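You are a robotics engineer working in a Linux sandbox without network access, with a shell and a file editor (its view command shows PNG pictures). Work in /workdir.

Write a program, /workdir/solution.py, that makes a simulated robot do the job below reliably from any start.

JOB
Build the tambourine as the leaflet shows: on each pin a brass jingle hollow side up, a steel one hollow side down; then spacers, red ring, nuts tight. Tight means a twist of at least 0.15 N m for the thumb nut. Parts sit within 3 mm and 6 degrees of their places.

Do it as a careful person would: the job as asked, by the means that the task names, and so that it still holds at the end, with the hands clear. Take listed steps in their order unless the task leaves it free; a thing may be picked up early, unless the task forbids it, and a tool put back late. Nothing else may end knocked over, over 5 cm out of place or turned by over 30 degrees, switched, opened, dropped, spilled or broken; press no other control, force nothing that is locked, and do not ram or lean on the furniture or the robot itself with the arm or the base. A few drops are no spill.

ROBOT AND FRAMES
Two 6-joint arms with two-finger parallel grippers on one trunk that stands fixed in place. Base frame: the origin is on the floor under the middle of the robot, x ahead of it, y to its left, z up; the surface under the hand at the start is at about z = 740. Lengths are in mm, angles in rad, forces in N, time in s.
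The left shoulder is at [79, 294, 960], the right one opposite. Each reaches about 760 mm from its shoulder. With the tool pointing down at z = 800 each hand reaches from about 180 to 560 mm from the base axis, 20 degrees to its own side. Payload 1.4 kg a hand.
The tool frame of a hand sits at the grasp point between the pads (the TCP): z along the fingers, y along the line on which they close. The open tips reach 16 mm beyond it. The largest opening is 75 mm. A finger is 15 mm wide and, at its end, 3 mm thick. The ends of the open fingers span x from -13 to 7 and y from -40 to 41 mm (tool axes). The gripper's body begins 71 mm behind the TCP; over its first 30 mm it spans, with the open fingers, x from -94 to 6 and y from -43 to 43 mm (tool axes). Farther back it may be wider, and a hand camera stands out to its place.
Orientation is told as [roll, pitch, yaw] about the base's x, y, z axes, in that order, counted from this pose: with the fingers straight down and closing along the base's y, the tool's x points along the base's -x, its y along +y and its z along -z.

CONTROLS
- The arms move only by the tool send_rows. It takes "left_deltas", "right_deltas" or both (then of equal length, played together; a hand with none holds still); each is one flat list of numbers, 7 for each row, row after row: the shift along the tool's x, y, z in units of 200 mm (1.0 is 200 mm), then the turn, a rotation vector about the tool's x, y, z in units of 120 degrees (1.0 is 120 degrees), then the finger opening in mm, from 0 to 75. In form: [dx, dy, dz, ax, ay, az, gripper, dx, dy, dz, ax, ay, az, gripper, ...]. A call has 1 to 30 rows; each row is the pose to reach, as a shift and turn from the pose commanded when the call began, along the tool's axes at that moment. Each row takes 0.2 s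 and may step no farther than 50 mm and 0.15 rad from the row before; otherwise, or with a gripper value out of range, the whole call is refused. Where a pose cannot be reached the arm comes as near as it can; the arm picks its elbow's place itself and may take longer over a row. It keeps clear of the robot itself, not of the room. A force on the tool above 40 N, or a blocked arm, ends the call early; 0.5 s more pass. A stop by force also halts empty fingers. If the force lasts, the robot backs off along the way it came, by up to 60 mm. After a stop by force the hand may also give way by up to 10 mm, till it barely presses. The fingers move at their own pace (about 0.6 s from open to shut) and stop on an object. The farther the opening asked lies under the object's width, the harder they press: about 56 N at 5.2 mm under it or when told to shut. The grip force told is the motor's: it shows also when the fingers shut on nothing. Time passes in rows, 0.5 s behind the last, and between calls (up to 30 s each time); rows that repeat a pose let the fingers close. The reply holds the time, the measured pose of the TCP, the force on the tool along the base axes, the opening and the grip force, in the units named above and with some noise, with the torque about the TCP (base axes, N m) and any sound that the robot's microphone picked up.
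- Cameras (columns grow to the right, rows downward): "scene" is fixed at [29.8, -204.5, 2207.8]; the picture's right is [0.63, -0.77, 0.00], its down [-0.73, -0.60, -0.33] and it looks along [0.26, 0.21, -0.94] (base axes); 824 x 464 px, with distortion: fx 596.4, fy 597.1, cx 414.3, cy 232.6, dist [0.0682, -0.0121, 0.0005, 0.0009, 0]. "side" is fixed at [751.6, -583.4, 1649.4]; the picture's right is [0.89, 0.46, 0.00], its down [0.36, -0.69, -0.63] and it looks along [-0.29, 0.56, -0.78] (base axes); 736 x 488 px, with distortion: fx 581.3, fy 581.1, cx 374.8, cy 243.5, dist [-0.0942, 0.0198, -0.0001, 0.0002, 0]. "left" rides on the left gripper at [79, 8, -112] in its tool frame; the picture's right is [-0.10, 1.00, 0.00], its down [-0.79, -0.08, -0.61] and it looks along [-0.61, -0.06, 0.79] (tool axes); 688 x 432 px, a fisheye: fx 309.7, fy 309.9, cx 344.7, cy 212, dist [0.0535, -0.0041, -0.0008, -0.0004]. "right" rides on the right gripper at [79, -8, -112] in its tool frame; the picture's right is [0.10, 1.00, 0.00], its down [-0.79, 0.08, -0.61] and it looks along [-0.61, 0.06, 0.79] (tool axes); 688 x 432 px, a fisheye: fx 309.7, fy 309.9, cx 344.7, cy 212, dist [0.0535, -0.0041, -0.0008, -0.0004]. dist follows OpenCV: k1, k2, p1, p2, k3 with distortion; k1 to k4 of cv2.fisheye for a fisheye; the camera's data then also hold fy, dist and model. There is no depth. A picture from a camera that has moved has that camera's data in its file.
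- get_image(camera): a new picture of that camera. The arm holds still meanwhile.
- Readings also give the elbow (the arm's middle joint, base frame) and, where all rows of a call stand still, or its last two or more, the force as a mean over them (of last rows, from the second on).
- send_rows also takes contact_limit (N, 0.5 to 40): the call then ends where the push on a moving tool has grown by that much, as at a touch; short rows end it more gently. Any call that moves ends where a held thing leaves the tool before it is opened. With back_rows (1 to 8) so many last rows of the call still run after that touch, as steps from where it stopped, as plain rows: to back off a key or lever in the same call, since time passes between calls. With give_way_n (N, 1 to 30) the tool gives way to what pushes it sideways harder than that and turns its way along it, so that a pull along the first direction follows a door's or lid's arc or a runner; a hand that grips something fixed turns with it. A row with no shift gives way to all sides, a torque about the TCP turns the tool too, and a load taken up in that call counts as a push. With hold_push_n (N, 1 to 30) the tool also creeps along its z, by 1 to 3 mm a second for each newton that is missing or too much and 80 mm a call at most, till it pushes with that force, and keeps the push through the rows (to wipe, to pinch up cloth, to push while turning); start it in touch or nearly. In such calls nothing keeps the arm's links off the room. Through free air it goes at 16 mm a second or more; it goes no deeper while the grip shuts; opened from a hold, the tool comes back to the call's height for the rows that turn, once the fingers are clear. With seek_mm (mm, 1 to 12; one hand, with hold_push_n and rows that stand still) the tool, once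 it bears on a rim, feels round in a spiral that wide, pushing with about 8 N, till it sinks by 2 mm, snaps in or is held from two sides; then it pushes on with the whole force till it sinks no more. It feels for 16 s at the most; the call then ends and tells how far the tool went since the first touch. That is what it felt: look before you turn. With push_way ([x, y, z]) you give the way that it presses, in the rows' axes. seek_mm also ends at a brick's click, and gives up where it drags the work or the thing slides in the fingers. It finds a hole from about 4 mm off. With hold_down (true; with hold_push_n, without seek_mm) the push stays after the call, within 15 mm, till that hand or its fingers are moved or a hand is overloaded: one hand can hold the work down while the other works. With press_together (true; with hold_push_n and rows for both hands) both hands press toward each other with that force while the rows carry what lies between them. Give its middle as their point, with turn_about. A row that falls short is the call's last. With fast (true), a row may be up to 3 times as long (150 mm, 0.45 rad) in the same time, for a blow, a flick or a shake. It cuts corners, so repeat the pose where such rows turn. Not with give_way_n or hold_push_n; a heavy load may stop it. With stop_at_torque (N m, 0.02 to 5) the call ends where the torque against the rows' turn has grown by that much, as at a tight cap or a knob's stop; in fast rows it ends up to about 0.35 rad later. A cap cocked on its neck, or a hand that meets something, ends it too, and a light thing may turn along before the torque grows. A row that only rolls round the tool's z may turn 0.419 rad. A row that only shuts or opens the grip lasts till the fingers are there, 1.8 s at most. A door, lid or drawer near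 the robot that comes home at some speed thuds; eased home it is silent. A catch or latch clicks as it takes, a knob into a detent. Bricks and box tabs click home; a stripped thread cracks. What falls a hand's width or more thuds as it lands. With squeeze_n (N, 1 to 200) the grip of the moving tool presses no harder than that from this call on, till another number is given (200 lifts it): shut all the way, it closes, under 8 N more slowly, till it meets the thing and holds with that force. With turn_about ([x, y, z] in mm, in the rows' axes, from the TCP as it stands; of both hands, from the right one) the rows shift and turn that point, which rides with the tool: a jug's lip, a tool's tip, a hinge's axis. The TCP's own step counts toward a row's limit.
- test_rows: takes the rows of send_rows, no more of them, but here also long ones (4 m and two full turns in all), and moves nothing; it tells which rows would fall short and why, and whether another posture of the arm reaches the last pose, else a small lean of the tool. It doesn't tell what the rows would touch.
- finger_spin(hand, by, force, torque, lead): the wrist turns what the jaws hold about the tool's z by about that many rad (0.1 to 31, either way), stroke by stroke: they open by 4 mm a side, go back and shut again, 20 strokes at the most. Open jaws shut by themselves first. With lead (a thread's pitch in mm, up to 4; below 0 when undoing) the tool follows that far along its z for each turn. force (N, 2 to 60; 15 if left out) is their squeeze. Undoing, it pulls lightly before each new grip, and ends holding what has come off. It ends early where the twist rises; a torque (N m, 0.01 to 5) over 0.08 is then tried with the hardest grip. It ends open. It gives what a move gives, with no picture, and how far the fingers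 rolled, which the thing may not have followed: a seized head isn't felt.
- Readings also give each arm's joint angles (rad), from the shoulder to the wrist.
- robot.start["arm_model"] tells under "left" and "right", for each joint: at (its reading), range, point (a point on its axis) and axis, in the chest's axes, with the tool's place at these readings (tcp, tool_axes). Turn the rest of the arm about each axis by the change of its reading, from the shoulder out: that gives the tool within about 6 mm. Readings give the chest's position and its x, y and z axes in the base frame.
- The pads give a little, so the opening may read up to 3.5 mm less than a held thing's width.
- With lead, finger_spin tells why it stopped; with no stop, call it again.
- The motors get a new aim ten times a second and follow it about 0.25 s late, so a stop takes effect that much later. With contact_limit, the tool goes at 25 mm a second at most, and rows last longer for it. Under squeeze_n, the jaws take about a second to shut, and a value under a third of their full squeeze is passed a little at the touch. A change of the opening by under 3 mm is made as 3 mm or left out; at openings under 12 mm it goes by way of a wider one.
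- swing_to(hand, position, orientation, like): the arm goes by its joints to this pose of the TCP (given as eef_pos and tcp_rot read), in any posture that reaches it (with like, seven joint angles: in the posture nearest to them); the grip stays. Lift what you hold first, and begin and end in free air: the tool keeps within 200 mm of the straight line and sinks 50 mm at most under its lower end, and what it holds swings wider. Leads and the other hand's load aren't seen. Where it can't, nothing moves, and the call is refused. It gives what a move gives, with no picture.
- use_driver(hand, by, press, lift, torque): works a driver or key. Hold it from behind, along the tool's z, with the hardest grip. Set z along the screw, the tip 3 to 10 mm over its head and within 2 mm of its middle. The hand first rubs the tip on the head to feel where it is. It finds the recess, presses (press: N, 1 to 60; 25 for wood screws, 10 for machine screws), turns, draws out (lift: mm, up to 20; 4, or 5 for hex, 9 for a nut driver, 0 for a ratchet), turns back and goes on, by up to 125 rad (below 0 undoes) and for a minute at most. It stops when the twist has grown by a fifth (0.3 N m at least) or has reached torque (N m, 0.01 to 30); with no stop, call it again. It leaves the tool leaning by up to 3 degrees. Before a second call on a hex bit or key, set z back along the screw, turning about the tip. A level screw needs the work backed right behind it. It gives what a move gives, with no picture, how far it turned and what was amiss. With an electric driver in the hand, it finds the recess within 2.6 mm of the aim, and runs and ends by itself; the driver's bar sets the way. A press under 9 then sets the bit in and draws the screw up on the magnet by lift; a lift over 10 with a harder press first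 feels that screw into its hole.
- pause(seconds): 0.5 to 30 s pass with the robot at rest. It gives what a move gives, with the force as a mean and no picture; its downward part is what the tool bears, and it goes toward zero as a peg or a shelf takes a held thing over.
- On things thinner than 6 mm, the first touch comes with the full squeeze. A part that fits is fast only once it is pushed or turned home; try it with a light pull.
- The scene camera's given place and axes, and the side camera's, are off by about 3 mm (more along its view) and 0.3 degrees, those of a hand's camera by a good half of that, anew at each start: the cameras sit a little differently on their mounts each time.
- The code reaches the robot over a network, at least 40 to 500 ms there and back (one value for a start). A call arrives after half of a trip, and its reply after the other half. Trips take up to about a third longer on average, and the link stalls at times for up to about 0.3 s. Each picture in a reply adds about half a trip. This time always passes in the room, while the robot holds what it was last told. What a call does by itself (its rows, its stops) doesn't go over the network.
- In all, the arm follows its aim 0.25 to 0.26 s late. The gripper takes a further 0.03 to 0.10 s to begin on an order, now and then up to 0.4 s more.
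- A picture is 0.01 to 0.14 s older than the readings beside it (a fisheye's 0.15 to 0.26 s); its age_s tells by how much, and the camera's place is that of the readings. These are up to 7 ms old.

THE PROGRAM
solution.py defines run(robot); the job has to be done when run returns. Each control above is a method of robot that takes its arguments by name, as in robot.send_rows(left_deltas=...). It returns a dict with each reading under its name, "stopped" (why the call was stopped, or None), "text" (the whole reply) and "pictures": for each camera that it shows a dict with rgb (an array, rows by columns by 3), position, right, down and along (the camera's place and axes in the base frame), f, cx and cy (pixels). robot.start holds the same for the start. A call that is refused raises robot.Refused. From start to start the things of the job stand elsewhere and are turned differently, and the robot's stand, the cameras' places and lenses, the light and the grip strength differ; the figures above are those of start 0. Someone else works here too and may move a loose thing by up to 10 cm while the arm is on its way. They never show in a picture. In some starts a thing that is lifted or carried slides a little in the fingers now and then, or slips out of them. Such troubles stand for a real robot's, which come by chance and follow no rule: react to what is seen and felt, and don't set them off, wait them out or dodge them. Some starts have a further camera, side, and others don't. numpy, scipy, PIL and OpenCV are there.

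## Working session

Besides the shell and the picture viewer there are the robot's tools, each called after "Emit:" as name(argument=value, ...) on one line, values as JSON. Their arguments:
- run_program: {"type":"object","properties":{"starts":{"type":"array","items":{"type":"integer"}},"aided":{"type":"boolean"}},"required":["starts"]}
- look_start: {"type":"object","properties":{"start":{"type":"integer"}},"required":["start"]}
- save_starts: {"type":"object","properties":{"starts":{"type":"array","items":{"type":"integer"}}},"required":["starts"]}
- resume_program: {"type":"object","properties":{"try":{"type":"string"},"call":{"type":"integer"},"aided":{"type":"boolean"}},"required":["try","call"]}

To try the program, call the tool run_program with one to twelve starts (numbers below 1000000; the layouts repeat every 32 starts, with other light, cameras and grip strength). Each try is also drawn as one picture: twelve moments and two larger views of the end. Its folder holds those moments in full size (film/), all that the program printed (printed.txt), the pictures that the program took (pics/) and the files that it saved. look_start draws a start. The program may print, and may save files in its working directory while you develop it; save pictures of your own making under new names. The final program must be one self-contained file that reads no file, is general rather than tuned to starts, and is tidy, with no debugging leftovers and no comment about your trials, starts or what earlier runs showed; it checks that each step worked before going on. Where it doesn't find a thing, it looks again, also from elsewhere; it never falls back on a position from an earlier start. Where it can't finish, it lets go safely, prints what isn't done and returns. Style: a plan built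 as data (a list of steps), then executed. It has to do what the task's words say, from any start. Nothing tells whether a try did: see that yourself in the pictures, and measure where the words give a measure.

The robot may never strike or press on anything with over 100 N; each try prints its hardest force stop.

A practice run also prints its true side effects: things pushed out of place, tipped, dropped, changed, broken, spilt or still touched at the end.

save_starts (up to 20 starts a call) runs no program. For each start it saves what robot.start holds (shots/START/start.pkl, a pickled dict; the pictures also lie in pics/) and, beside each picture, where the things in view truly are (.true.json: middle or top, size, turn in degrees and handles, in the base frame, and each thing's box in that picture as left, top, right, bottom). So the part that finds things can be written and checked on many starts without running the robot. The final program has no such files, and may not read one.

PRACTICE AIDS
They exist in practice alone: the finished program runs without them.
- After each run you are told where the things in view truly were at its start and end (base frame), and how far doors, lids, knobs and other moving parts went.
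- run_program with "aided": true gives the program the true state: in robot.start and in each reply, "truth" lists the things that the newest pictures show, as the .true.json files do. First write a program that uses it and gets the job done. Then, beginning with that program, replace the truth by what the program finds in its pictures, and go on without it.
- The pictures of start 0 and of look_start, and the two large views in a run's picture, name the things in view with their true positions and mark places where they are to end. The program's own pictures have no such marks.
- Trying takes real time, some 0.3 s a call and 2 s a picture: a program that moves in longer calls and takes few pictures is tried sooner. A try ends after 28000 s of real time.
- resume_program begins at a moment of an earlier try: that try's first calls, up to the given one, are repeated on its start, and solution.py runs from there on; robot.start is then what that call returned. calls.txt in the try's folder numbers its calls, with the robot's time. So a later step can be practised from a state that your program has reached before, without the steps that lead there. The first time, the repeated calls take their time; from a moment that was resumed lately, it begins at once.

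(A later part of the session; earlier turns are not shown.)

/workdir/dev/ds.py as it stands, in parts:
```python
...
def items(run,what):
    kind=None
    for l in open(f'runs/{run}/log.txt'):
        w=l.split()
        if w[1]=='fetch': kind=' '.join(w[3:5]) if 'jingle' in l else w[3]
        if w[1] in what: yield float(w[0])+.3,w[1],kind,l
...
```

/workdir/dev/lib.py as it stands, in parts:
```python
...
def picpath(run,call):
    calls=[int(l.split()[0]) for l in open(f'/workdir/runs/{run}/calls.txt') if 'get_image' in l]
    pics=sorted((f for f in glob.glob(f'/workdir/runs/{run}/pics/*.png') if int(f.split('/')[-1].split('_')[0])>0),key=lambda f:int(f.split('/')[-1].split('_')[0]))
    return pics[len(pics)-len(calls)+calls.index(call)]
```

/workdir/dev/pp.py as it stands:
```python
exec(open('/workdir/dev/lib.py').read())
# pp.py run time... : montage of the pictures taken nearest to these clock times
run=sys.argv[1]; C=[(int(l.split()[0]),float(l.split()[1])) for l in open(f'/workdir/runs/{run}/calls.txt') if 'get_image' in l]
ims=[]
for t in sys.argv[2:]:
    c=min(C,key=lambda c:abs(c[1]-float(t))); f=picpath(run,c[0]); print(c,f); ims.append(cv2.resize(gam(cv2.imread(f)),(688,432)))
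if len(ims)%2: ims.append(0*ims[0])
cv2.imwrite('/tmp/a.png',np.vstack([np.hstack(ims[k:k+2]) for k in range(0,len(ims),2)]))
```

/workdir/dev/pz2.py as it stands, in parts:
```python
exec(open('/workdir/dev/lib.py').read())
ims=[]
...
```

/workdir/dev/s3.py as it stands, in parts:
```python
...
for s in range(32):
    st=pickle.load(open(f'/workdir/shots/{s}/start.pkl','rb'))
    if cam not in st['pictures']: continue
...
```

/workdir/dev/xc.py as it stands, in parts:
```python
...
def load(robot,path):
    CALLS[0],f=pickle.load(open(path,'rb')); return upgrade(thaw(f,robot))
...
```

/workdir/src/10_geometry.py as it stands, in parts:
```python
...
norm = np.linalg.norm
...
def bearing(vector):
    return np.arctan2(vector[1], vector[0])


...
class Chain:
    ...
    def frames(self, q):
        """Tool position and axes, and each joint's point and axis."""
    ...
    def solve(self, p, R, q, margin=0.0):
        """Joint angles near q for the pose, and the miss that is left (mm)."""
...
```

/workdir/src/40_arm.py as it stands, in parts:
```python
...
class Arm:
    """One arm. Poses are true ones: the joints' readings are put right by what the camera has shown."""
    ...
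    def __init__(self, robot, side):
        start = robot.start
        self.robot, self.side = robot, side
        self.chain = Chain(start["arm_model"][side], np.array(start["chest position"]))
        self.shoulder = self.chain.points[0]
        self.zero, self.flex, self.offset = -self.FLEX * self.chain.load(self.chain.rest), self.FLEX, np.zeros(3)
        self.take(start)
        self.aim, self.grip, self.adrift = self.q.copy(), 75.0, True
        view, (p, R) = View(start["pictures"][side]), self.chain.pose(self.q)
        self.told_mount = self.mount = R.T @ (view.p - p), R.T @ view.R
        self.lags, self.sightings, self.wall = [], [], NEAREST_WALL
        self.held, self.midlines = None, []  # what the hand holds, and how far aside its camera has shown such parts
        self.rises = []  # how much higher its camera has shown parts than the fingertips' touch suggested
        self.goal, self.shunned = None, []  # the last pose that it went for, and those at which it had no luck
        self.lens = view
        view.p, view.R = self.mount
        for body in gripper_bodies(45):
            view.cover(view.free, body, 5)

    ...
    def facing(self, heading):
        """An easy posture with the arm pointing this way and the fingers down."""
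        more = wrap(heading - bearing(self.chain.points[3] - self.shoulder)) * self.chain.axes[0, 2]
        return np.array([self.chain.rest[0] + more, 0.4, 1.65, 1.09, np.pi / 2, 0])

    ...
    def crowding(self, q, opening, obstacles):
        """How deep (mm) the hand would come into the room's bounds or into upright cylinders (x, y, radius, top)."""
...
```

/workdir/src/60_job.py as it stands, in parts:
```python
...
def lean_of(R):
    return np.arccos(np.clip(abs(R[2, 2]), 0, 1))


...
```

```bash
cd /workdir && awk '/STEP put a steel jingle on pin 5 0/{f=1} /STEP put a steel jingle on pin 7/{f=0} f' runs/039_start0/log.txt | grep -v "    ring \|nudge\|lying\|TRUTH" | cut -c1-150 | head -40; python dev/pp.py 039_start0 597 605 690 700
```

```text
567 STEP put a steel jingle on pin 5 0 call 278
576   fetch right steel jingle [ 584. -256.] lean 0.3 0.99 119 [-12.4   1.3  -1.1] [-3.7 -1.9 -3.2]
580   approach right [-2.   0.5  0.2 -4.  -0.4  1.1] [ 0.9 -0.9 -0.2]
580   around [1.9 1.  0. ]
584   touch -3.9 [-1.3 -0.3  1.6]
586   closed 45.2 [-4.  -0.6  8.3]
594   approach right [ 0.7  8.2 -4.8  4.3 -1.4  1.7] [-0.7 -0.1 -2. ]
594     held 0.77 26 [-4.1  0.1  8.2] [2.4 0. ]
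594    hover [ 51.3  -2.2 -54.3] [ 6.5  8.7 18.4]
597 ADRIFT right None "ight hand out of reach, approached as far as the arm can: row 4 (row 4: the arm would meet the robot's body; short by 8.0 mm an
597    dip 9 [0.1 2.6 5.5] [-1.1 -1.4  1.4]
597    contact [0.1 2.6 5.5] 0.43 30 [ 0.3 -0.1  0.2] depth 0.0
599     held 0.81 29 [-4.1  0.1  8.2] [0.1 0.6]
605 ADRIFT right None " hand out of reach, approached as far as the arm can: row 1 (row 1: the arm would meet the robot's body; short by 13.0 mm and 0
605    dip 9 [-0.5  1.3  2.7] [ 0.3 -1.3 -0.2]
605    contact [-0.5  1.3  2.7] 0.28 20 [ 0.1 -0.3  0.1] depth 5.0
607     held 1.02 47 [-4.1  0.1  8.3] [-1.7 -2. ]
610 ADRIFT right None " hand out of reach, approached as far as the arm can: row 1 (row 1: the arm would meet the robot's body; short by 11.0 mm and 0
610    dip 9 [-1.5  0.4  0.3] [-1.   1.   1.3]
610    contact [-1.5  0.4  0.3] 0.7 49 [-0.5  0.2 -0.5] depth 7.4
612     held 1.02 45 [-4.1  0.1  8.2] [-1.3 -0.5]
616 ADRIFT right None "t hand out of reach, approached as far as the arm can: row 1 (row 1: the arm would meet the robot's body; short by 8.0 mm and 0
616    dip 9 [2.9 1.3 2.3] [ 0.2 -0.2  0.5]
616    contact [2.9 1.3 2.3] 0.63 45 [-0.4  0.3 -0.4] depth 7.6
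618     held 1.02 44 [-4.1  0.1  8.2] [-1.9 -1.8]
626 ADRIFT right None "t hand out of reach, approached as far as the arm can: row 1 (row 1: the arm would meet the robot's body; short by 8.0 mm and 0
626    dip 9 [-0.7  1.3 -1.4] [-0.4  0.5  0.5]
626    contact [-0.7  1.3 -1.4] 0.68 47 [-0.4  0.2 -0.5] depth 9.7
628     held 0.98 42 [-4.1  0.1  8.2] [-0.4 -0.5]
634 ADRIFT right None "t hand out of reach, approached as far as the arm can: row 1 (row 1: the arm would meet the robot's body; short by 7.0 mm and 0
634    dip 9 [ 1.7 -2.6 -0.6] [-0.7  0.   0.8]
634    contact [ 1.7 -2.6 -0.6] 0.68 48 [-0.5  0.2 -0.5] depth 8.5
635     held 1.01 43 [-4.1  0.1  8.2] [-2.1 -1.1]
640 ADRIFT right None "t hand out of reach, approached as far as the arm can: row 1 (row 1: the arm would meet the robot's body; short by 4.0 mm and 0
640    dip 9 [ 1.1  1.8 -0.1] [-0.3 -0.6  0.4]
640    contact [ 1.1  1.8 -0.1] 0.62 45 [-0.3  0.3 -0.4] depth 8.0
642     held 0.96 40 [-4.1  0.1  8.2] [-0.  -1.9]
645 ADRIFT right None "t hand out of reach, approached as far as the arm can: row 1 (row 1: the arm would meet the robot's body; short by 4.0 mm and 0
645    dip 9 [-1.1 -2.9 -0.2] [ 0.5 -0.5  1. ]
645    contact [-1.1 -2.9 -0.2] 0.66 46 [-0.5  0.3 -0.4] depth 7.9
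(293, 597.1) /workdir/runs/039_start0/pics/335_right.png
(300, 605.2) /workdir/runs/039_start0/pics/342_right.png
(370, 689.3) /workdir/runs/039_start0/pics/415_right.png
(381, 704.4) /workdir/runs/039_start0/pics/426_right.png
```

View /tmp/a.png

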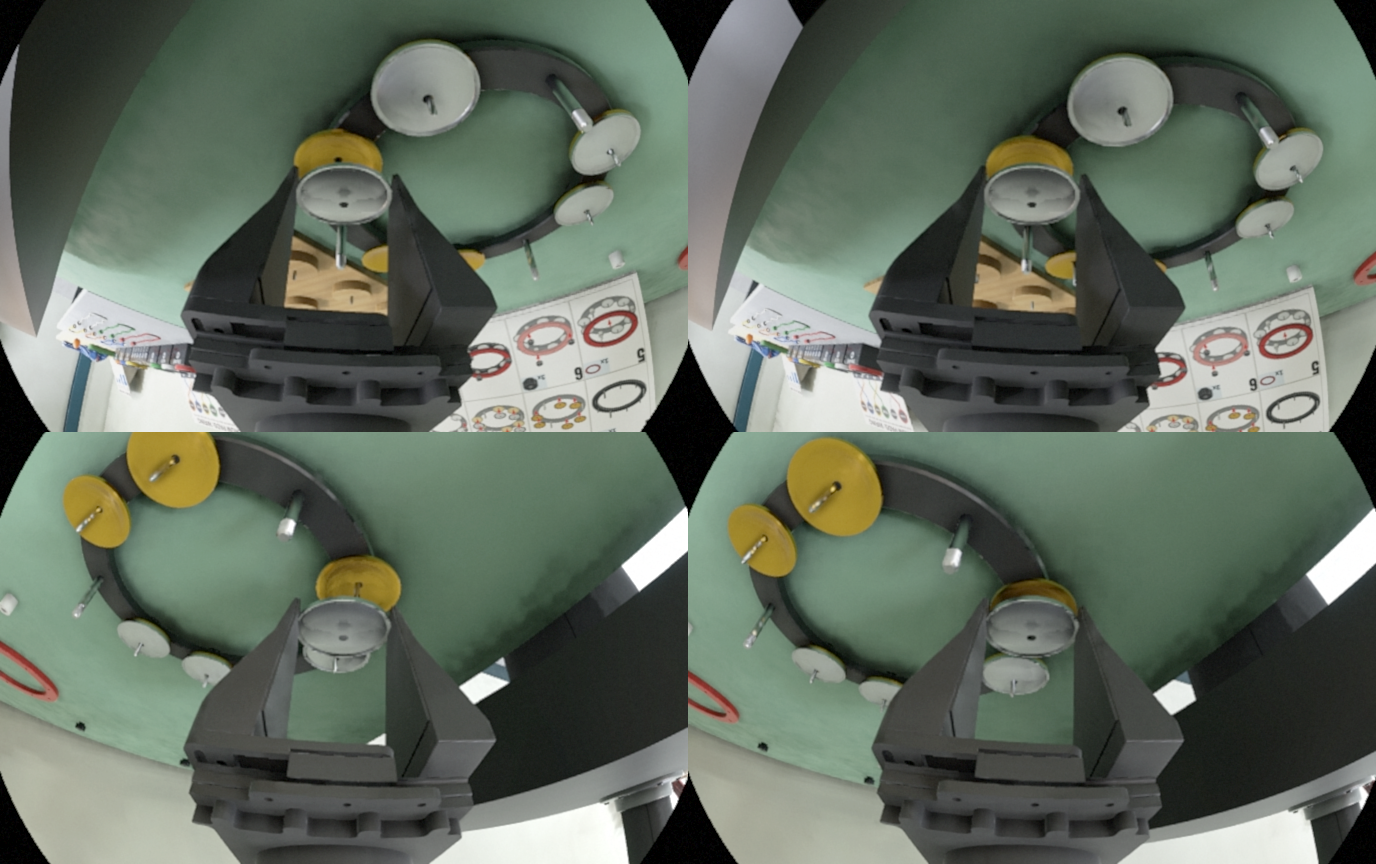

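```bash
cd /workdir && cat dev/lib.py | head -40; grep -c "meet the robot" runs/03[389]*/log.txt | grep -v ":0"; grep -h -o "(row [0-9]*: [a-z' ]*" runs/039*/log.txt | sed 's/row [0-9]*//' | sort | uniq -c; grep -h ADRIFT runs/039*/log.txt | grep -v "torque grew" | cut -d' ' -f2-4 | sort | uniq -c
```

```text
import glob,pickle,sys,json
_g=globals()
for f in sorted(glob.glob('/workdir/src/*.py')): exec(compile(open(f).read(),f,'exec'),_g)
np.set_printoptions(precision=2,suppress=True,linewidth=200)
def loadpic(path):
    d=json.load(open(path.replace('.png','.json'))); d['rgb']=cv2.imread(path)[...,::-1].copy(); return d
def nominal_mount(side):
    y=1 if side=='left' else -1
    al=np.array([-0.6095,-0.0592*y,0.7906]); ri=np.array([-0.0975*y,0.9952,0]); al/=norm(al); ri-=al*(ri@al); ri/=norm(ri)
    return np.array([79.3,8.*y,-112]),np.array([ri,np.cross(al,ri),al]).T
def gam(im): return (255*(np.clip(im,0,255)/255.)**0.7).astype(np.uint8)
def overlay(v,outline,test,f,sc=2,box=None,reach=2):
    pts,al,ou,w=outline((v.p-f.t)@f.R); px,n,found,seen=find_edges(v,f.place(pts),al@f.R.T,ou@f.R.T,reach,test); u=v.pixels(f.place(pts))
    im=cv2.resize(gam(v.image[...,::-1]),None,fx=sc,fy=sc,interpolation=cv2.INTER_CUBIC); im=np.ascontiguousarray(im)
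    for a,b,nn,g,s,ww in zip(u,px,n,found,seen,w):
        if not (g or s): continue
        q=tuple(np.round((a+.5)*sc-.5).astype(int).tolist()); m=(b-a)@nn
        cv2.circle(im,q,1,((0,255,255) if ww>.5 else (255,255,0)) if g else (0,0,255),-1)
        if g: cv2.line(im,q,tuple(np.round((a+.5)*sc-.5+nn*m*15).astype(int).tolist()),(255,0,255),1)
    return im
def rough_ring(v,near,reach):
    m,fr,P=plan_view(v,np.clip(1-np.abs(v.matness)/0.6,0,1)*2-.4,near,748,120+reach,2.)
    g=radii(120,2.); K=((g>76)&(g<98))*1.; K-=((g>55)&(g<120)&(K==0))*.3
    S=cv2.filter2D(m*fr,-1,K)[60:-60,60:-60]; return P[60:-60,60:-60][np.unravel_index(S.argmax(),S.shape)]
def dot(im,v,P,sc,col=(0,0,255),r=2):
    for u in np.atleast_2d(v.pixels(np.array(P))): cv2.circle(im,tuple(np.round((u+.5)*sc-.5).astype(int).tolist()),r,col,-1)
def handview(path,op):
    side='left' if 'left' in path else 'right'; v=View(loadpic(path)); mp,mR=nominal_mount(side); R=v.R@mR.T; p=v.p-R@mp; v.tool=p,R
    for b in gripper_bodies(op): v.cover(v.free,b@R.T+p,5)
    return v

def picpath(run,call):
    calls=[int(l.split()[0]) for l in open(f'/workdir/runs/{run}/calls.txt') if 'get_image' in l]
    pics=sorted((f for f in glob.glob(f'/workdir/runs/{run}/pics/*.png') if int(f.split('/')[-1].split('_')[0])>0),key=lambda f:int(f.split('/')[-1].split('_')[0]))
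    return pics[len(pics)-len(calls)+calls.index(call)]
runs/039_start0/log.txt:12
runs/039_start11/log.txt:1
runs/039_start15/log.txt:10
runs/039_start2/log.txt:13
runs/039_start7/log.txt:1
runs/039_start9/log.txt:17
     54 (: the arm would meet the robot's body
     52 ADRIFT left None
      2 ADRIFT left stopped
     54 ADRIFT right None
      1 ADRIFT right stopped
```

```bash
cd /workdir && cat > dev/k1.py <<'E'
exec(open('/workdir/dev/lib.py').read())
import re
class R_: pass
def arms(s):
    r=R_(); r.start=pickle.load(open(f'/workdir/shots/{s}/start.pkl','rb')); global CLOCK; CLOCK=[0]; return {k:Arm(r,k) for k in('left','right')}
A=arms(0); out=[]
for d in sorted(glob.glob('/workdir/runs/03[89]_*')):
    run=d.split('/')[-1]; L=[l for l in open(d+'/log.txt') if 'ADRIFT' in l and ' None ' in l[:30]]
    C=[(int(l.split()[0]),float(l.split()[1])) for l in open(d+'/calls.txt') if 'get_image' in l]
    last=None
    for l in L:
        t=float(l.split()[0]); side=l.split()[2]; c=min(C,key=lambda c:abs(c[1]-t-.5))
        if abs(c[1]-t-.5)>1.2: continue
        f=picpath(run,c[0])
        if side not in f: continue
        j=json.load(open(f.replace('.png','.json'))); a=A[side]; Rc=Rotation.from_matrix(np.array([j[k] for k in('right','down','along')]).T).as_matrix()
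        R=Rc@a.told_mount[1].T; p=np.array(j['position'])-R@a.told_mount[0]
        q,m=a.chain.solve(p,R,a.facing(bearing(p-a.shoulder)))
        pp,RR,J,_=a.chain.frames(q)
        if last is not None and norm(p-last)<15: continue
        last=p
        print(run,t,side,'p',p.round(),'hd %.2f lean %.2f'%(bearing(-R[:,0]),lean_of(R)),'j3',J[3].round(),'j4',J[4].round(),'j5',J[5].round(),'cam',np.round(j['position']),'crowd %.1f'%a.crowding(q-a.zero-a.flex*a.chain.load(q),45,[]),'meet' in l,re.findall(r'short by [\d.]+',l))
E
python dev/k1.py; grep -m2 "ADRIFT left None" runs/039_start15/log.txt runs/039_start11/log.txt | cut -c1-420
```

```text
039_start0 597.0 right p [257.   9. 786.] hd -0.69 lean 0.28 j3 [ 265.   23. 1032.] j4 [282.  51. 955.] j5 [267.  10. 924.] cam [173.  75. 873.] crowd 8.3 True ['short by 8.0']
039_start11 234.0 right p [277. -56. 850.] hd 0.77 lean 0.80 j3 [ 181. -160. 1049.] j4 [ 234.  -99. 1026.] j5 [ 233. -102.  973.] cam [ 187. -158.  871.] crowd 0.0 True ['short by 4.0']
039_start15 590.0 right p [255. -52. 778.] hd -0.83 lean 0.30 j3 [ 273.  -27. 1022.] j4 [290.  -6. 942.] j5 [269. -46. 915.] cam [184.  30. 863.] crowd 0.0 True ['short by 5.0']
039_start15 909.0 left p [300. -91. 814.] hd 0.57 lean 0.53 j3 [ 257. -108. 1054.] j4 [ 274. -143.  979.] j5 [ 273. -100.  949.] cam [ 188. -146.  870.] crowd 0.0 False []
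039_start17 812.0 left p [299. -41. 807.] hd 0.62 lean 0.52 j3 [ 259.  -61. 1047.] j4 [277. -95. 973.] j5 [274. -52. 943.] cam [ 190. -102.  864.] crowd 0.0 False []
039_start2 574.0 right p [266.  41. 777.] hd -0.44 lean 0.20 j3 [ 278.   42. 1023.] j4 [299.  75. 948.] j5 [283.  37. 914.] cam [173.  79. 872.] crowd 6.1 True ['short by 7.0']
039_start7 91.0 left p [276.  73. 858.] hd -0.80 lean 0.84 j3 [ 171.  180. 1051.] j4 [ 227.  121. 1031.] j5 [227. 121. 978.] cam [186. 175. 873.] crowd 0.0 False []
039_start7 978.0 left p [250. 299. 756.] hd 0.82 lean 0.06 j3 [266. 334. 997.] j4 [309. 341. 926.] j5 [272. 334. 888.] cam [184. 248. 865.] crowd 0.2 False []
039_start9 673.0 right p [260.  13. 780.] hd -0.79 lean 0.22 j3 [ 260.    3. 1025.] j4 [282.  36. 951.] j5 [266.  -1. 917.] cam [178.  76. 871.] crowd 0.0 True ['short by 4.0']
runs/039_start15/log.txt:909 ADRIFT left None "_opening: 55.9\nright_grip_force: 0.1\nright_joint angles: [-0.6, -0.084, 0.0, 1.981, 1.33, 1.552, -0.07]\nright_elbow: [58.0, -298.9, 1223.0]\nleft joints allow a turn about the tool's z of: [0.0, -0.349]\nchest position: [-0.1, 0.1, 960.0]\nchest axes: [[1.0, 0.0, 0.0], [0.0, 1.0, 0.0], [0.0, 0.0, 1.0]]"
runs/039_start15/log.txt:915 ADRIFT left None "_opening: 55.9\nright_grip_force: 0.1\nright_joint angles: [-0.6, -0.084, 0.0, 1.981, 1.33, 1.552, -0.07]\nright_elbow: [58.0, -298.9, 1223.0]\nleft joints allow a turn about the tool's z of: [0.0, -0.349]\nchest position: [-0.1, 0.1, 960.0]\nchest axes: [[1.0, 0.0, 0.0], [0.0, 1.0, 0.0], [0.0, 0.0, 1.0]]"
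```

```bash
cd /workdir && awk '/STEP screw a nut tight on stud 6 0/{f=1} f' runs/039_start11/log.txt | grep -E "nut |stroke|twist|TROUBLE" | grep -v fetch | cut -c1-135 | awk 'NR<12 || (NR>36 && NR<100)'; grep -E "^[0-9]+ (STEP|home)" runs/039_start1/log.txt | awk '{printf "%s:%s ", $1,$2}'
```

```text
1410 STEP screw a nut tight on stud 6 0 call 684
1446    stroke 25 6 0.0 [ 1.9 -0.2  6.5] [-18.  -1.   8.] False
1456    nut 1.0 92 [ 0.5 -0.3 54.1] [-0.6  0.9 12.7] [342.6   4.3 739.4] yaw 4.3
1466    stroke 28 6 0.0 [ 1.6 -0.9  5.4] [-24.   6.   5.] False
1476    nut 1.0 92 [ 0.4 -0.3 53.1] [ 0.4  0.5 13.4] [341.9   4.6 740. ] yaw 4.5
1486    stroke 28 6 0.0 [ 2.8 -1.8  5.6] [-13.  15.   3.] False
1495    nut 1.0 92 [ 0.4 -0.3 52.9] [-0.7 -1.9 13.8] [342.7   4.1 739.3] yaw 4.7
1506    stroke 28 6 0.0 [ 1.3 -1.4  5.5] [-34.  -4.   5.] False
1515    nut 1.0 92 [ 0.5 -0.3 52.4] [ 0.6 -0.  12.9] [341.1   3.4 739.5] yaw 5.0
1527    stroke 28 6 0.0 [ 1.4 -0.2  6. ] [-26.  13.   3.] False
1537    nut 0.98 90 [ 0.5 -0.4 51.8] [-0.1 -0.4 13.7] [340.4   3.3 739.6] yaw 5.5
1743    nut 0.91 84 [ 0.5 -0.4 48.5] [ 0.2  0.4 13.4] [346.   -9.  739.6] yaw -3.9
1748    stroke 28 1.5 [-1.   7.9  0. ] [ 1.9 -1.8  3.5] [  3.   9. -36.] True
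1756    nut 0.88 81 [ 0.4 -0.5 48.5] [-0.1 -0.6 12.8] [346.1  -8.9 739.7] yaw -3.6
1760    stroke 28 1.5 [-1.1  7.9  0. ] [ 2.1 -1.2  2.3] [ -1.  -6. -31.] True
1768    nut 0.87 80 [ 0.5 -0.4 48.6] [ 0.1 -0.3 13.2] [346.2  -9.1 739.5] yaw -3.6
1772    stroke 28 1.5 [-1.2  7.9  0. ] [ 3.1 -2.   3.1] [ -9.  12. -31.] True
1780    nut 0.91 84 [ 0.5 -0.5 48.7] [ 0.1  1.  13.7] [346.1  -9.3 739.3] yaw -3.6
1784    stroke 28 1.5 [-1.1  7.9  0. ] [ 2.2 -1.9  2.3] [ -8.  -1. -22.] True
1793    nut 0.89 82 [ 0.5 -0.5 48.5] [-0.1 -0.6 12.9] [345.9  -9.  739.5] yaw -3.4
1797    stroke 28 1.5 [-1.2  7.9  0. ] [ 2.2 -1.8  3.6] [  7.   0. -28.] True
1805    nut 0.86 79 [ 0.5 -0.4 48.6] [-0.6 -0.3 12.7] [346.1  -9.1 739.6] yaw -3.5
1809    stroke 28 1.5 [-1.2  7.9  0. ] [ 2.7 -1.2  2.4] [ -7.  -9. -33.] True
1817    nut 0.91 84 [ 0.5 -0.4 48.5] [ 0.4  1.5 13.4] [346.3  -8.7 739.4] yaw -3.4
1821    stroke 28 1.5 [-1.3  7.9  0. ] [ 2.2 -1.7  2.7] [  4.   3. -35.] True
1830    nut 0.89 82 [ 0.4 -0.4 48.5] [ 1. -1. 12.] [346.4  -9.6 739.8] yaw -3.3
1834    stroke 28 1.5 [-1.3  7.9  0. ] [ 0.7 -0.5  2.2] [-20. -12. -14.] True
1842    nut 0.89 82 [ 0.5 -0.5 48.6] [ 0.   1.3 13.1] [346.   -9.5 739.6] yaw -3.4
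1846    stroke 28 1.5 [-1.2  7.9  0. ] [ 2.6 -2.3  2.7] [ -4.   6. -33.] True
1854    nut 0.87 80 [ 0.4 -0.4 48.4] [ 0.3 -0.9 13.2] [346.1  -9.5 739.8] yaw -3.0
1858    stroke 28 1.5 [-1.3  7.9  0. ] [ 2.3 -1.   2.9] [  4.   7. -30.] True
1866    nut 0.87 80 [ 0.5 -0.5 48.7] [-0.4 -1.2 13.1] [346.4  -9.6 739.6] yaw -3.1
1871    stroke 28 1.5 [-1.5  7.9  0. ] [ 2.3 -2.1  3.7] [ -4.  -7. -36.] True
1879    nut 0.9 83 [ 0.5 -0.5 48.7] [ 0.8  1.5 12.7] [345.8  -9.4 739.4] yaw -3.0
1883    stroke 28 1.5 [-1.3  7.9  0. ] [ 2.  -1.   2.8] [  4.  -3. -34.] True
1891    nut 0.89 82 [ 0.5 -0.5 48.7] [-0.1 -0.5 12.8] [346.6  -9.4 739.4] yaw -2.7
1895    stroke 28 1.5 [-1.6  7.8  0. ] [ 1.5 -2.1  3.2] [ -5.  -7. -24.] True
1903    nut 0.87 80 [ 0.5 -0.4 48.7] [ 0.8 -0.2 13.3] [346.   -9.8 739.3] yaw -2.9
1908    stroke 28 1.5 [-1.4  7.9  0. ] [ 1.8 -1.8  1.9] [  4.  -1. -33.] True
1916    nut 0.88 81 [ 0.4 -0.4 48.6] [-0.1 -0.4 13.2] [346.4 -10.  739.6] yaw -2.8
1920    stroke 28 1.5 [-1.5  7.9  0. ] [ 2.4 -0.9  3.1] [  1.   5. -38.] True
1928    nut 0.9 83 [ 0.5 -0.5 48.6] [ 0.9  0.7 13.6] [345.8 -10.2 739.4] yaw -2.9
1932    stroke 28 1.5 [-1.3  7.9  0. ] [ 2.1 -1.3  1.4] [ -7.   0. -20.] True
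1940    nut 0.87 80 [ 0.4 -0.4 48.7] [ 0.  -0.8 12.3] [346.1 -10.3 739.4] yaw -2.6
1945    stroke 28 1.5 [-1.5  7.9  0. ] [ 2.  -1.9  2.3] [  2.   2. -33.] True
1953    nut 0.88 81 [ 0.5 -0.4 48.5] [-1.   1.5 13.8] [346.1  -9.8 739.5] yaw -2.6
1957    stroke 28 1.5 [-1.5  7.9  0. ] [ 1.6 -2.1  3. ] [  1.  -6. -36.] True
1965    nut 0.86 79 [ 0.5 -0.4 48.7] [-0.  -0.9 13.1] [346.2  -9.9 739.5] yaw -2.3
1970    stroke 28 1.5 [-1.6  7.8  0. ] [ 2.9 -2.2  2.8] [ -5.  -4. -36.] True
1978    nut 0.89 82 [ 0.5 -0.5 48.7] [ 0.5 -1.1 12.8] [345.9 -10.2 739.4] yaw -2.3
1982    stroke 28 1.5 [-1.5  7.9  0. ] [ 2. -2.  2.] [  0.  -1. -37.] True
1990    nut 0.89 82 [ 0.6 -0.6 48.8] [-0.3  1.4 13.3] [346.3 -10.  739.2] yaw -2.3
1994    stroke 28 1.5 [-1.7  7.8  0. ] [ 2.2 -2.   3.1] [ -1.   1. -34.] True
2002    nut 0.88 81 [ 0.5 -0.5 48.5] [ 0.7 -0.5 12. ] [345.7 -10.6 739.4] yaw -2.1
2006    stroke 28 1.5 [-1.5  7.9  0. ] [ 1.9 -2.   2.5] [  2.   3. -32.] True
2014    nut 0.88 81 [ 0.5 -0.5 48.5] [-0.2 -0.6 12.9] [346.2 -10.6 739.3] yaw -2.1
2018    stroke 28 1.5 [-1.6  7.8  0. ] [ 2.3 -1.6  2.2] [-10.  -9. -37.] True
2027    nut 0.87 80 [ 0.4 -0.4 48.6] [ 0.1 -1.1 13. ] [346.3 -10.4 739.6] yaw -2.1
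2031    stroke 28 1.5 [-1.7  7.8  0. ] [ 2.6 -1.6  3.1] [  4.   6. -36.] True
2034 TROUBLE the nut on stud 6 does not get tight
2034 STEP screw a nut tight on stud 6 1 call 1059
2049    nut 0.9 83 [ 0.4 -0.4 48.6] [ 0.  -0.5 17.7] [346.2 -10.5 739.8] yaw -2.1
2053    nut 0.9 83 [ 0.5 -0.5 48.5] [-0.   3.9 13.3] [345.7  -9.7 739.7] yaw -2.3
2057    nut 0.87 80 [ 0.5 -0.5 48.7] [ 0.4 -0.2 12.7] [345.5 -10.5 739.4] yaw -2.4
2061    stroke 28 1.5 [-4.   6.9  0. ] [ 2.  -1.5  2.7] [  1.   5. -37.] True
2069    nut 0.85 78 [ 0.5 -0.5 48.7] [ 0.4  0.4 12.3] [345.6 -10.4 739.4] yaw -2.4
2074    stroke 28 1.5 [-4.   6.9  0. ] [ 2.3 -1.6  2.5] [ -8.   0. -36.] True
2082    nut 0.9 83 [ 0.5 -0.4 48.6] [-0.6 -1.1 12.4] [345.9 -10.4 739.8] yaw -2.2
2086    stroke 28 1.5 [-4.2  6.8  0. ] [ 2.9 -1.7  2.6] [ -4.  -6. -38.] True
2094    nut 0.89 82 [ 0.5 -0.4 48.5] [ 0.1  1.  13.5] [345.5 -10.3 739.5] yaw -2.2
2099    stroke 28 1.5 [-4.1  6.9  0. ] [ 2.9 -1.3  2.6] [ -1.  -1. -37.] True
2107    nut 0.86 79 [ 0.5 -0.4 48.7] [-0.1 -1.2 13.1] [345.7 -10.6 739.4] yaw -1.9
2111    stroke 28 1.5 [-4.1  6.8  0. ] [ 2.6 -2.4  2.2] [  8.   8. -33.] True
2119    nut 0.88 81 [ 0.5 -0.4 48.7] [-0.5 -0.8 13. ] [346.1 -10.4 739.5] yaw -2.0
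0:STEP 38:STEP 42:home 157:STEP 204:STEP 251:STEP 290:STEP 324:STEP 357:STEP 393:STEP 425:STEP 470:STEP 507:STEP 546:STEP 589:STEP 635:STEP 674:STEP 713:STEP 752:STEP 793:STEP 798:STEP 846:STEP 907:STEP 912:STEP 1161:STEP 1468:STEP 1730:STEP 1758:STEP 1778:STEP 1797:STEP 
```

```bash
cd /workdir && awk '$1>1530 && $1<1745' runs/039_start11/log.txt | grep -E "nut |stroke|twist|TROUBLE" | cut -c1-105; echo;  awk '$1>1160 && $1<1470' runs/039_start1/log.txt | grep -E "nut |stroke|twist|TROUBLE" | grep -v "fetch" | cut -c1-105
```

```text
1537    nut 0.98 90 [ 0.5 -0.4 51.8] [-0.1 -0.4 13.7] [340.4   3.3 739.6] yaw 5.5
1550    stroke 28 6 0.0 [2.4 0.5 5.3] [-22.   8.   2.] False
1560    nut 0.97 89 [ 0.4 -0.2 51.1] [ 0.1 -0.8 14.2] [340.4   3.1 739.5] yaw 5.8
1571    stroke 28 1.5 [-4.1  6.9  0. ] [ 3.2 -3.2  1.8] [47. 54.  6.] False
1581    nut 0.96 88 [ 0.4 -0.3 50.6] [ 3.8  1.1 13.7] [339.1  -0.3 739.6] yaw 3.8
1585    nut 1.0 92 [ 0.5 -0.4 50.6] [ 0.5  0.2 12.8] [338.5  -0.7 739.7] yaw 3.8
1595    stroke 28 1.5 [-2.1  7.7  0. ] [ 2.9 -4.   2.6] [24. 33.  6.] False
1605    nut 0.92 85 [ 0.5 -0.3 49.8] [ 0.4  0.8 14. ] [338.   -0.8 740.1] yaw 3.7
1615    stroke 28 1.5 [-1.9  7.8  0. ] [ 2.6 -4.8  1.1] [43. 35.  5.] False
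1625    nut 0.95 87 [ 0.5 -0.5 49.5] [ 1.8 -0.2 14. ] [338.   -2.9 739.5] yaw 2.9
1636    stroke 28 1.5 [-1.4  7.9  0. ] [ 2.2 -5.3  2.4] [53. 35.  1.] False
1645    nut 0.89 82 [ 0.4 -0.3 48.9] [ 4.4 -0.1 12.8] [335.5  -6.5 739.6] yaw 2.0
1649    nut 0.89 82 [ 0.5 -0.4 48.9] [-0.9  0.4 12.9] [335.9  -6.1 739.4] yaw 2.0
1659    stroke 28 1.5 [-0.1  8.   0. ] [1.  2.3 0. ] [ 15.  33. -27.] True
1669    nut 0.86 79 [ 0.4 -0.3 48.6] [ 1.5 -1.  12.8] [335.1  -7.6 739.5] yaw 2.6
1673    stroke 28 1.5 [-0.1  8.   0. ] [ 1.7 -1.1  2. ] [ -4. -16. -32.] True
1681    nut 0.87 80 [ 0.5 -0.5 48.7] [-1.1 -0.7 12.1] [337.1  -8.  739.7] yaw 1.3
1686    stroke 28 1.5 [-0.2  8.   0. ] [ 1.1 -0.8  2.6] [ -9. -23. -24.] True
1694    nut 0.88 81 [ 0.5 -0.5 48.7] [-1.   0.  12.7] [339.6  -7.9 739.5] yaw -0.0
1698    stroke 28 1.5 [-0.5  8.   0. ] [ 0.7 -0.8  3.3] [-41. -45.   0.] True
1706    nut 0.88 81 [ 0.5 -0.4 48.6] [ 0.2 -0.5 12.3] [340.8  -8.8 739.5] yaw -0.9
1710    stroke 28 1.5 [-0.5  8.   0. ] [ 1.7 -2.   3. ] [-12.  -6. -30.] True
1719    nut 0.88 81 [ 0.5 -0.5 48.6] [-2.   0.3 12.6] [344.2  -8.8 739.4] yaw -2.6
1723    stroke 28 1.5 [-0.9  7.9  0. ] [ 1.8 -1.7  2.2] [ -7. -13. -29.] True
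1731    nut 0.86 79 [ 0.5 -0.5 48.8] [-1.  -0.2 12.6] [346.5  -9.  739.3] yaw -4.0
1735    stroke 28 1.5 [-1.2  7.9  0. ] [ 1.8 -0.7  2.5] [ -7.  -5. -34.] True
1743    nut 0.91 84 [ 0.5 -0.4 48.5] [ 0.2  0.4 13.4] [346.   -9.  739.6] yaw -3.9

1161 STEP screw a nut tight on stud 3 0 call 573
1258    stroke 28 6 0.0 [ 2.7 -1.   5.5] [-5. 10.  2.] False
1268    nut 0.98 90 [-0.4  0.1 52.4] [-1.3  0.2 15.5] [350.6  58.1 738.5] yaw 8.2
1278    stroke 28 6 0.0 [ 2.5 -0.5  6.7] [16. 30.  2.] False
1287    nut 0.96 88 [-0.4  0.1 51.9] [-0.6  0.2 13.3] [350.7  58.2 738.5] yaw 8.2
1298    stroke 28 6 0.0 [ 3.1 -0.3  6.5] [ 7. 34.  3.] False
1308    nut 0.97 89 [-0.4  0.1 51.4] [ 0.3 -0.9 13. ] [350.1  57.7 738.4] yaw 8.1
1318    stroke 28 1.5 [ 0.1 -0.4  0. ] [1.4 0.7 2.3] [-30. -19.   7.] False
1327    nut 0.95 87 [-0.4  0.  50.6] [-1.   1.2 13.8] [350.9  59.5 738.5] yaw 8.9
1337    stroke 28 1.5 [ 0.3 -1.   0. ] [1.  0.9 2.1] [-11. -16.   6.] False
1346    nut 0.93 86 [-0.4 -0.  50.3] [ 0.2 -0.1 13.4] [350.7  60.3 738.3] yaw 9.5
1357    stroke 28 1.5 [ 0.8 -1.2  0. ] [ 1.3 -0.1  2.7] [-27. -13.   4.] False
1366    nut 0.92 85 [-0.4  0.1 49.5] [-0.8 -0.1 13.5] [351.3  60.5 738.5] yaw 9.5
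1380    stroke 28 1.5 [ 0.5 -1.4  0. ] [2.1 1.4 1.4] [-29. -13.   6.] False
1390    nut 0.91 84 [-0.4  0.  49. ] [ 0.1 -0.1 13.4] [351.3  60.3 738.5] yaw 9.5
1402    stroke 28 1.5 [ 0.4 -1.3  0. ] [ 2.1 -1.1  1. ] [ 2. 14.  3.] False
1412    nut 0.89 82 [-0.4 -0.  48.5] [ 0.   0.6 13.3] [350.6  60.  738.5] yaw 9.5
1422    stroke 28 10 0.0 [ 3.1 -0.2 10.1] [10. 30.  6.] False
1432    nut 0.96 88 [-0.4  0.1 47.7] [-0.8 -0.4 13.9] [351.5  60.3 738.7] yaw 9.5
1442    stroke 28 10 0.0 [ 2.1 -0.6  9.2] [ 8. 23.  5.] False
1452    nut 0.95 87 [-0.4  0.  47.4] [ 0.1 -0.1 14.1] [351.1  60.7 738.5] yaw 9.6
1460    stroke 28 10 0.0 [1.8 0.3 0.9] [  8.  19. -17.] True
1462    twist 0.31 59 [ 2.4 -0.4 11.7] [-1.  -1.5 -0.5]
1464    twist 0.37 63 [ 2.7 -0.8 12.6] [-1.  -1.3 -0.5]
1468 STEP screw a nut tight on stud 6 0 call 724
```

```bash
cd /workdir && cat > dev/t3.py <<'E'
import re,sys,glob,numpy as np
from collections import defaultdict
np.set_printoptions(precision=2,suppress=True,linewidth=200)
def nums(s): return [float(x) for x in re.findall(r'-?\d+\.?\d*',s)]
D=defaultdict(list)
for f in sorted(glob.glob('/workdir/runs/039*/log.txt')):
    L=open(f).read().split('\n'); rises={'l':[],'r':[]}; cur=None
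    for i,l in enumerate(L):
        if ' fetch ' in l: lean=float(re.search(r'lean ([\d.]+)',l).group(1)); side=l.split()[2][0]; kind=l.split()[3]
        if 'inspected' in l: lean=-1
        if ' touch ' in l and 'lying' in L[i+1]:
            b=nums(L[i+1]); dz=b[-1]
            if b[1]>.75: rises[side].append(dz)
            pre=[nums(x)[-1] for x in L[max(0,i-6):i] if 'lying' in x][-1]
            cur=dict(run=f.split('/')[3][9:],side=side,kind=kind,lean=lean,touch=nums(l)[1],dz=dz,ap=.8*sum(rises[side])/(len(rises[side])+.5),T=None,pre=pre)
        if cur and 'TRUTH' in l and 'red' not in l: tr=nums(l)[1:]; tr[2]+={'brass':-1.5,'steel':1.8}.get(cur['kind'],0); cur['T']=tr
        if cur and ' contact ' in l:
            cur['c']=nums(l)[1:4]; cur['de']=nums(l)[-1]; D[cur['kind']].append(cur); cur=None
for k,v in D.items():
    w=[c for c in v if c['T'] and c['lean']>=0]
    if w:
        X=np.array([[c['T'][2]-c['ap'],c['T'][0],c['T'][1],c['dz'],c['lean'],c['ap'],c['T'][2]] for c in w])
        print(k,len(w),'rawz,Ta,Tb,dz,lean,ap,Tz',X.mean(0),X.std(0))
        for cols in([3],[4],[3,4],[3,4,5]):
            A=np.c_[np.ones(len(X)),X[:,cols]]; co=np.linalg.lstsq(A,X[:,0],rcond=None)[0]; print('   ',cols,co,(X[:,0]-A@co).std().round(2))
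for c in D['spacer']+D['nut']: print(c['run'],c['kind'],c['lean'],'touch',c['touch'],'dz',c['dz'],'ap %.1f'%c['ap'],'de',c['de'],c['T'] and np.round(c['T'][:3],1),c['c'])
E
python dev/t3.py | cut -c1-130
```

```text
brass 71 rawz,Ta,Tb,dz,lean,ap,Tz [-1.23  0.68 -0.21  0.7   0.04  0.46 -0.77] [1.29 1.12 0.98 0.9  0.11 0.57 1.07]
    [3] [-0.68 -0.79] 1.08
    [4] [-1.33  2.3 ] 1.27
    [3, 4] [-0.78 -0.86  3.56] 1.01
    [3, 4, 5] [-0.74 -0.59  3.14 -0.47] 1.01
steel 72 rawz,Ta,Tb,dz,lean,ap,Tz [-0.18  0.49 -0.46  1.52  0.3   0.76  0.59] [1.18 1.35 0.88 1.07 0.18 0.63 1.03]
    [3] [ 0.91 -0.72] 0.9
    [4] [-0.32  0.5 ] 1.18
    [3, 4] [ 1.7  -0.87 -1.88] 0.84
    [3, 4, 5] [ 1.77 -0.99 -2.12  0.24] 0.84
spacer 24 rawz,Ta,Tb,dz,lean,ap,Tz [ 0.98 -1.28  0.58 -0.44  0.14 -0.17  0.81] [1.91 2.24 1.08 1.08 0.2  0.72 1.74]
    [3] [ 0.66 -0.74] 1.74
    [4] [0.89 0.64] 1.91
    [3, 4] [ 0.82 -0.89 -1.64] 1.71
    [3, 4, 5] [ 0.8  -0.65 -1.15 -0.38] 1.7
0 spacer 0.0 touch 0.8 dz -1.2 ap -0.7 de 0.0 [-0.5 -1.1  2.1] [0.2, 0.2, 1.3]
0 spacer 0.0 touch 0.6 dz -1.3 ap -0.8 de 0.6 None [-0.3, -2.0, -9.3]
0 spacer 0.3 touch 0.9 dz -2.1 ap -1.0 de 0.6 [-1.8  0.3  1.7] [-0.5, 0.6, -7.9]
1 spacer 0.0 touch -1.3 dz 0.3 ap 0.0 de 0.0 [ 1.4  0.3 -0.7] [0.0, -0.6, -7.4]
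1 spacer 0.0 touch -1.5 dz 0.4 ap 0.1 de 0.0 None [-1.1, -1.4, -8.0]
1 spacer 0.06 touch -0.9 dz 1.1 ap 0.2 de 0.0 [-2.   1.8  0.9] [-1.2, 0.8, -7.5]
10 spacer 0.0 touch -0.1 dz 0.8 ap 0.2 de 0.0 None [0.5, -0.2, 0.3]
10 spacer 0.0 touch -0.5 dz 0.7 ap 0.3 de 0.1 [-0.   0.  -0.7] [-0.3, -2.2, -8.0]
10 spacer 0.0 touch -0.2 dz 0.4 ap 0.3 de 0.1 [-0.6  1.   1.3] [-1.3, 1.9, -7.2]
102 spacer 0.54 touch -0.3 dz -0.6 ap 0.6 de 0.0 None [-0.7, -1.7, -8.0]
11 spacer 0.0 touch 0.8 dz -2.5 ap -1.7 de 0.0 [-0.3  0.   1.4] [-1.1, -0.7, -6.1]
11 spacer 0.0 touch 1.2 dz -0.6 ap -1.5 de 0.0 [-1.7  0.8  0.2] [-2.0, -1.9, -8.5]
11 spacer 0.0 touch 1.3 dz -1.6 ap -1.4 de 0.0 None [0.2, -0.4, 1.0]
15 spacer 0.0 touch 0.3 dz -1.1 ap -0.6 de 0.0 None [0.6, -0.6, 2.0]
15 spacer 0.36 touch 0.6 dz -2.2 ap -1.1 de 1.1 [-8.4  1.3 -4.7] [-0.9, -3.9, -5.8]
15 spacer 0.48 touch 0.8 dz -2.1 ap -1.1 de 1.1 [-5.8  2.1  4.8] [-0.1, -0.6, 3.2]
15 spacer 0.0 touch 0.8 dz -0.5 ap -0.9 de 1.1 [-1.1 -3.1  3.1] [0.3, -0.1, 1.5]
17 spacer 0.0 touch -1.6 dz 0.8 ap 1.1 de 0.0 None [-0.3, -1.0, -5.9]
17 spacer 0.0 touch -1.0 dz 1.2 ap 1.0 de 0.0 [-0.4  1.3  0.1] [-0.6, -1.5, -7.2]
17 spacer 0.54 touch 0.2 dz -0.5 ap 0.8 de 0.0 [-0.9  0.1  1. ] [-0.2, -1.0, 2.4]
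17 spacer 0.0 touch -0.7 dz 0.5 ap 0.7 de 0.0 [-0.   0.6  1.4] [-1.7, 1.3, -7.2]
2 spacer 0.0 touch -1.0 dz -0.7 ap 0.1 de 0.0 [ 0.3 -0.   2.3] [-0.3, 0.3, 1.1]
2 spacer 0.0 touch -0.3 dz -0.4 ap 0.0 de 0.5 None [0.7, -2.4, -9.1]
2 spacer 0.54 touch 0.3 dz -1.8 ap 0.0 de 0.5 [-6.   2.2  2.1] [-0.3, -1.0, 0.8]
21 spacer 0.0 touch -0.8 dz -1.1 ap -0.6 de 0.0 [1.1 0.4 0.6] [0.3, -0.2, -0.1]
21 spacer 0.48 touch -0.6 dz -1.0 ap -0.7 de -0.1 [-0.3  0.7 -0.8] [-0.6, -1.2, -6.3]
21 spacer 0.0 touch -0.7 dz 0.1 ap -0.5 de -0.1 None [-1.6, 1.2, -7.2]
3 spacer 0.0 touch -0.8 dz 0.1 ap 0.2 de 0.0 [-0.3  0.1  0.5] [-0.0, -1.5, -6.7]
3 spacer 0.36 touch -0.7 dz -0.0 ap 0.1 de 0.0 [-0.5  1.1  0. ] [0.3, -2.0, -7.9]
3 spacer 0.48 touch -0.4 dz -0.0 ap 0.1 de 0.0 None [0.2, 1.0, -1.1]
7 spacer 0.0 touch -1.3 dz 0.1 ap 0.1 de 0.0 None [-0.7, -0.9, -5.8]
7 spacer 0.0 touch -0.7 dz 0.5 ap 0.2 de 0.0 [-0.2  0.9 -1. ] [-0.3, -2.0, -9.2]
7 spacer 0.0 touch 0.1 dz 0.5 ap 0.3 de 0.0 [-0.4  1.7  1.1] [0.3, 0.6, 0.3]
9 spacer 0.0 touch -0.8 dz 0.1 ap 0.5 de 0.0 None [0.2, 0.4, 0.6]
9 spacer 0.0 touch -0.5 dz 0.4 ap 0.4 de 0.3 [-1.1  0.1  0.7] [-0.5, -2.1, -7.2]
9 spacer 0.3 touch -0.3 dz 0.1 ap 0.4 de 0.3 [-1.2  1.3  2. ] [-1.0, 0.9, -7.4]
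0 nut 0.0 touch 2.0 dz -1.0 ap -1.0 de 0.0 None [-0.2, 0.7, -2.5]
0 nut 0.0 touch 2.3 dz -2.5 ap -1.1 de 0.1 None [-0.0, 0.0, -0.2]
0 nut 0.0 touch 1.5 dz -2.0 ap -1.2 de 0.5 None [-1.8, 0.2, -3.1]
1 nut 0.0 touch -0.0 dz -0.7 ap 0.1 de 0.0 None [-0.2, 0.8, -3.6]
1 nut 0.0 touch -0.4 dz -0.7 ap 0.0 de 0.0 None [-1.7, 0.8, -3.0]
1 nut 0.0 touch -0.0 dz -0.8 ap -0.1 de 0.2 None [-0.6, 0.9, -3.8]
10 nut 0.0 touch 2.1 dz -1.1 ap 0.1 de 0.0 None [-0.2, 0.4, -3.4]
10 nut 0.0 touch 0.9 dz -1.1 ap 0.0 de 0.0 None [-0.7, 0.5, -2.7]
10 nut 0.0 touch 0.8 dz -0.9 ap -0.1 de 0.2 None [-0.2, 0.6, -3.6]
11 nut 0.0 touch 2.1 dz -2.8 ap -1.5 de 0.0 None [0.2, -0.2, 0.3]
11 nut 0.0 touch 2.0 dz -2.6 ap -1.6 de 0.1 None [-1.0, 1.5, -3.5]
11 nut 0.0 touch 2.0 dz -2.6 ap -1.7 de 0.1 None [-1.1, 0.1, -3.5]
15 nut 0.0 touch 3.1 dz -2.5 ap -1.1 de 0.0 None [-0.0, -1.8, 5.1]
17 nut 0.0 touch -0.4 dz 0.2 ap 0.6 de 0.0 None [-1.0, 1.0, -3.4]
17 nut 0.0 touch -1.2 dz 0.7 ap 0.6 de 0.0 None [-0.5, 0.9, -3.7]
17 nut 0.0 touch -0.9 dz 0.7 ap 0.6 de 0.0 None [-0.4, 0.3, -2.9]
2 nut 0.0 touch -0.0 dz -1.2 ap -0.2 de 0.0 None [0.4, -0.0, 0.4]
2 nut 0.0 touch 0.1 dz -1.1 ap -0.3 de 1.1 None [-0.9, 1.2, -4.4]
2 nut 0.0 touch 0.7 dz -1.5 ap -0.3 de 1.1 None [-1.0, 0.2, -3.9]
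21 nut 0.0 touch 0.1 dz -0.5 ap -0.5 de 0.0 None [0.5, 0.4, -3.2]
21 nut 0.0 touch 0.2 dz -1.0 ap -0.5 de 0.0 None [-0.7, 0.3, -3.1]
21 nut 0.0 touch 0.2 dz -0.7 ap -0.5 de 0.0 None [-0.7, 0.0, -3.3]
3 nut 0.0 touch 0.0 dz -0.2 ap 0.0 de 0.0 None [-0.2, 1.0, -3.8]
3 nut 0.0 touch 0.2 dz 0.4 ap 0.1 de 0.0 None [-0.6, 0.9, -3.5]
3 nut 0.0 touch -0.3 dz 0.1 ap 0.1 de 0.0 None [0.1, 0.8, -3.9]
7 nut 0.0 touch -0.1 dz -3.2 ap -0.3 de 0.0 None [-1.1, 0.2, -1.0]
9 nut 0.0 touch -0.4 dz -0.3 ap 0.3 de 0.0 None [-0.3, 0.9, -3.7]
9 nut 0.0 touch -0.1 dz -0.4 ap 0.2 de 0.0 None [-1.4, 0.5, -2.7]
9 nut 0.0 touch -0.0 dz -0.3 ap 0.1 de -0.8 None [-1.4, 0.2, -3.0]
```

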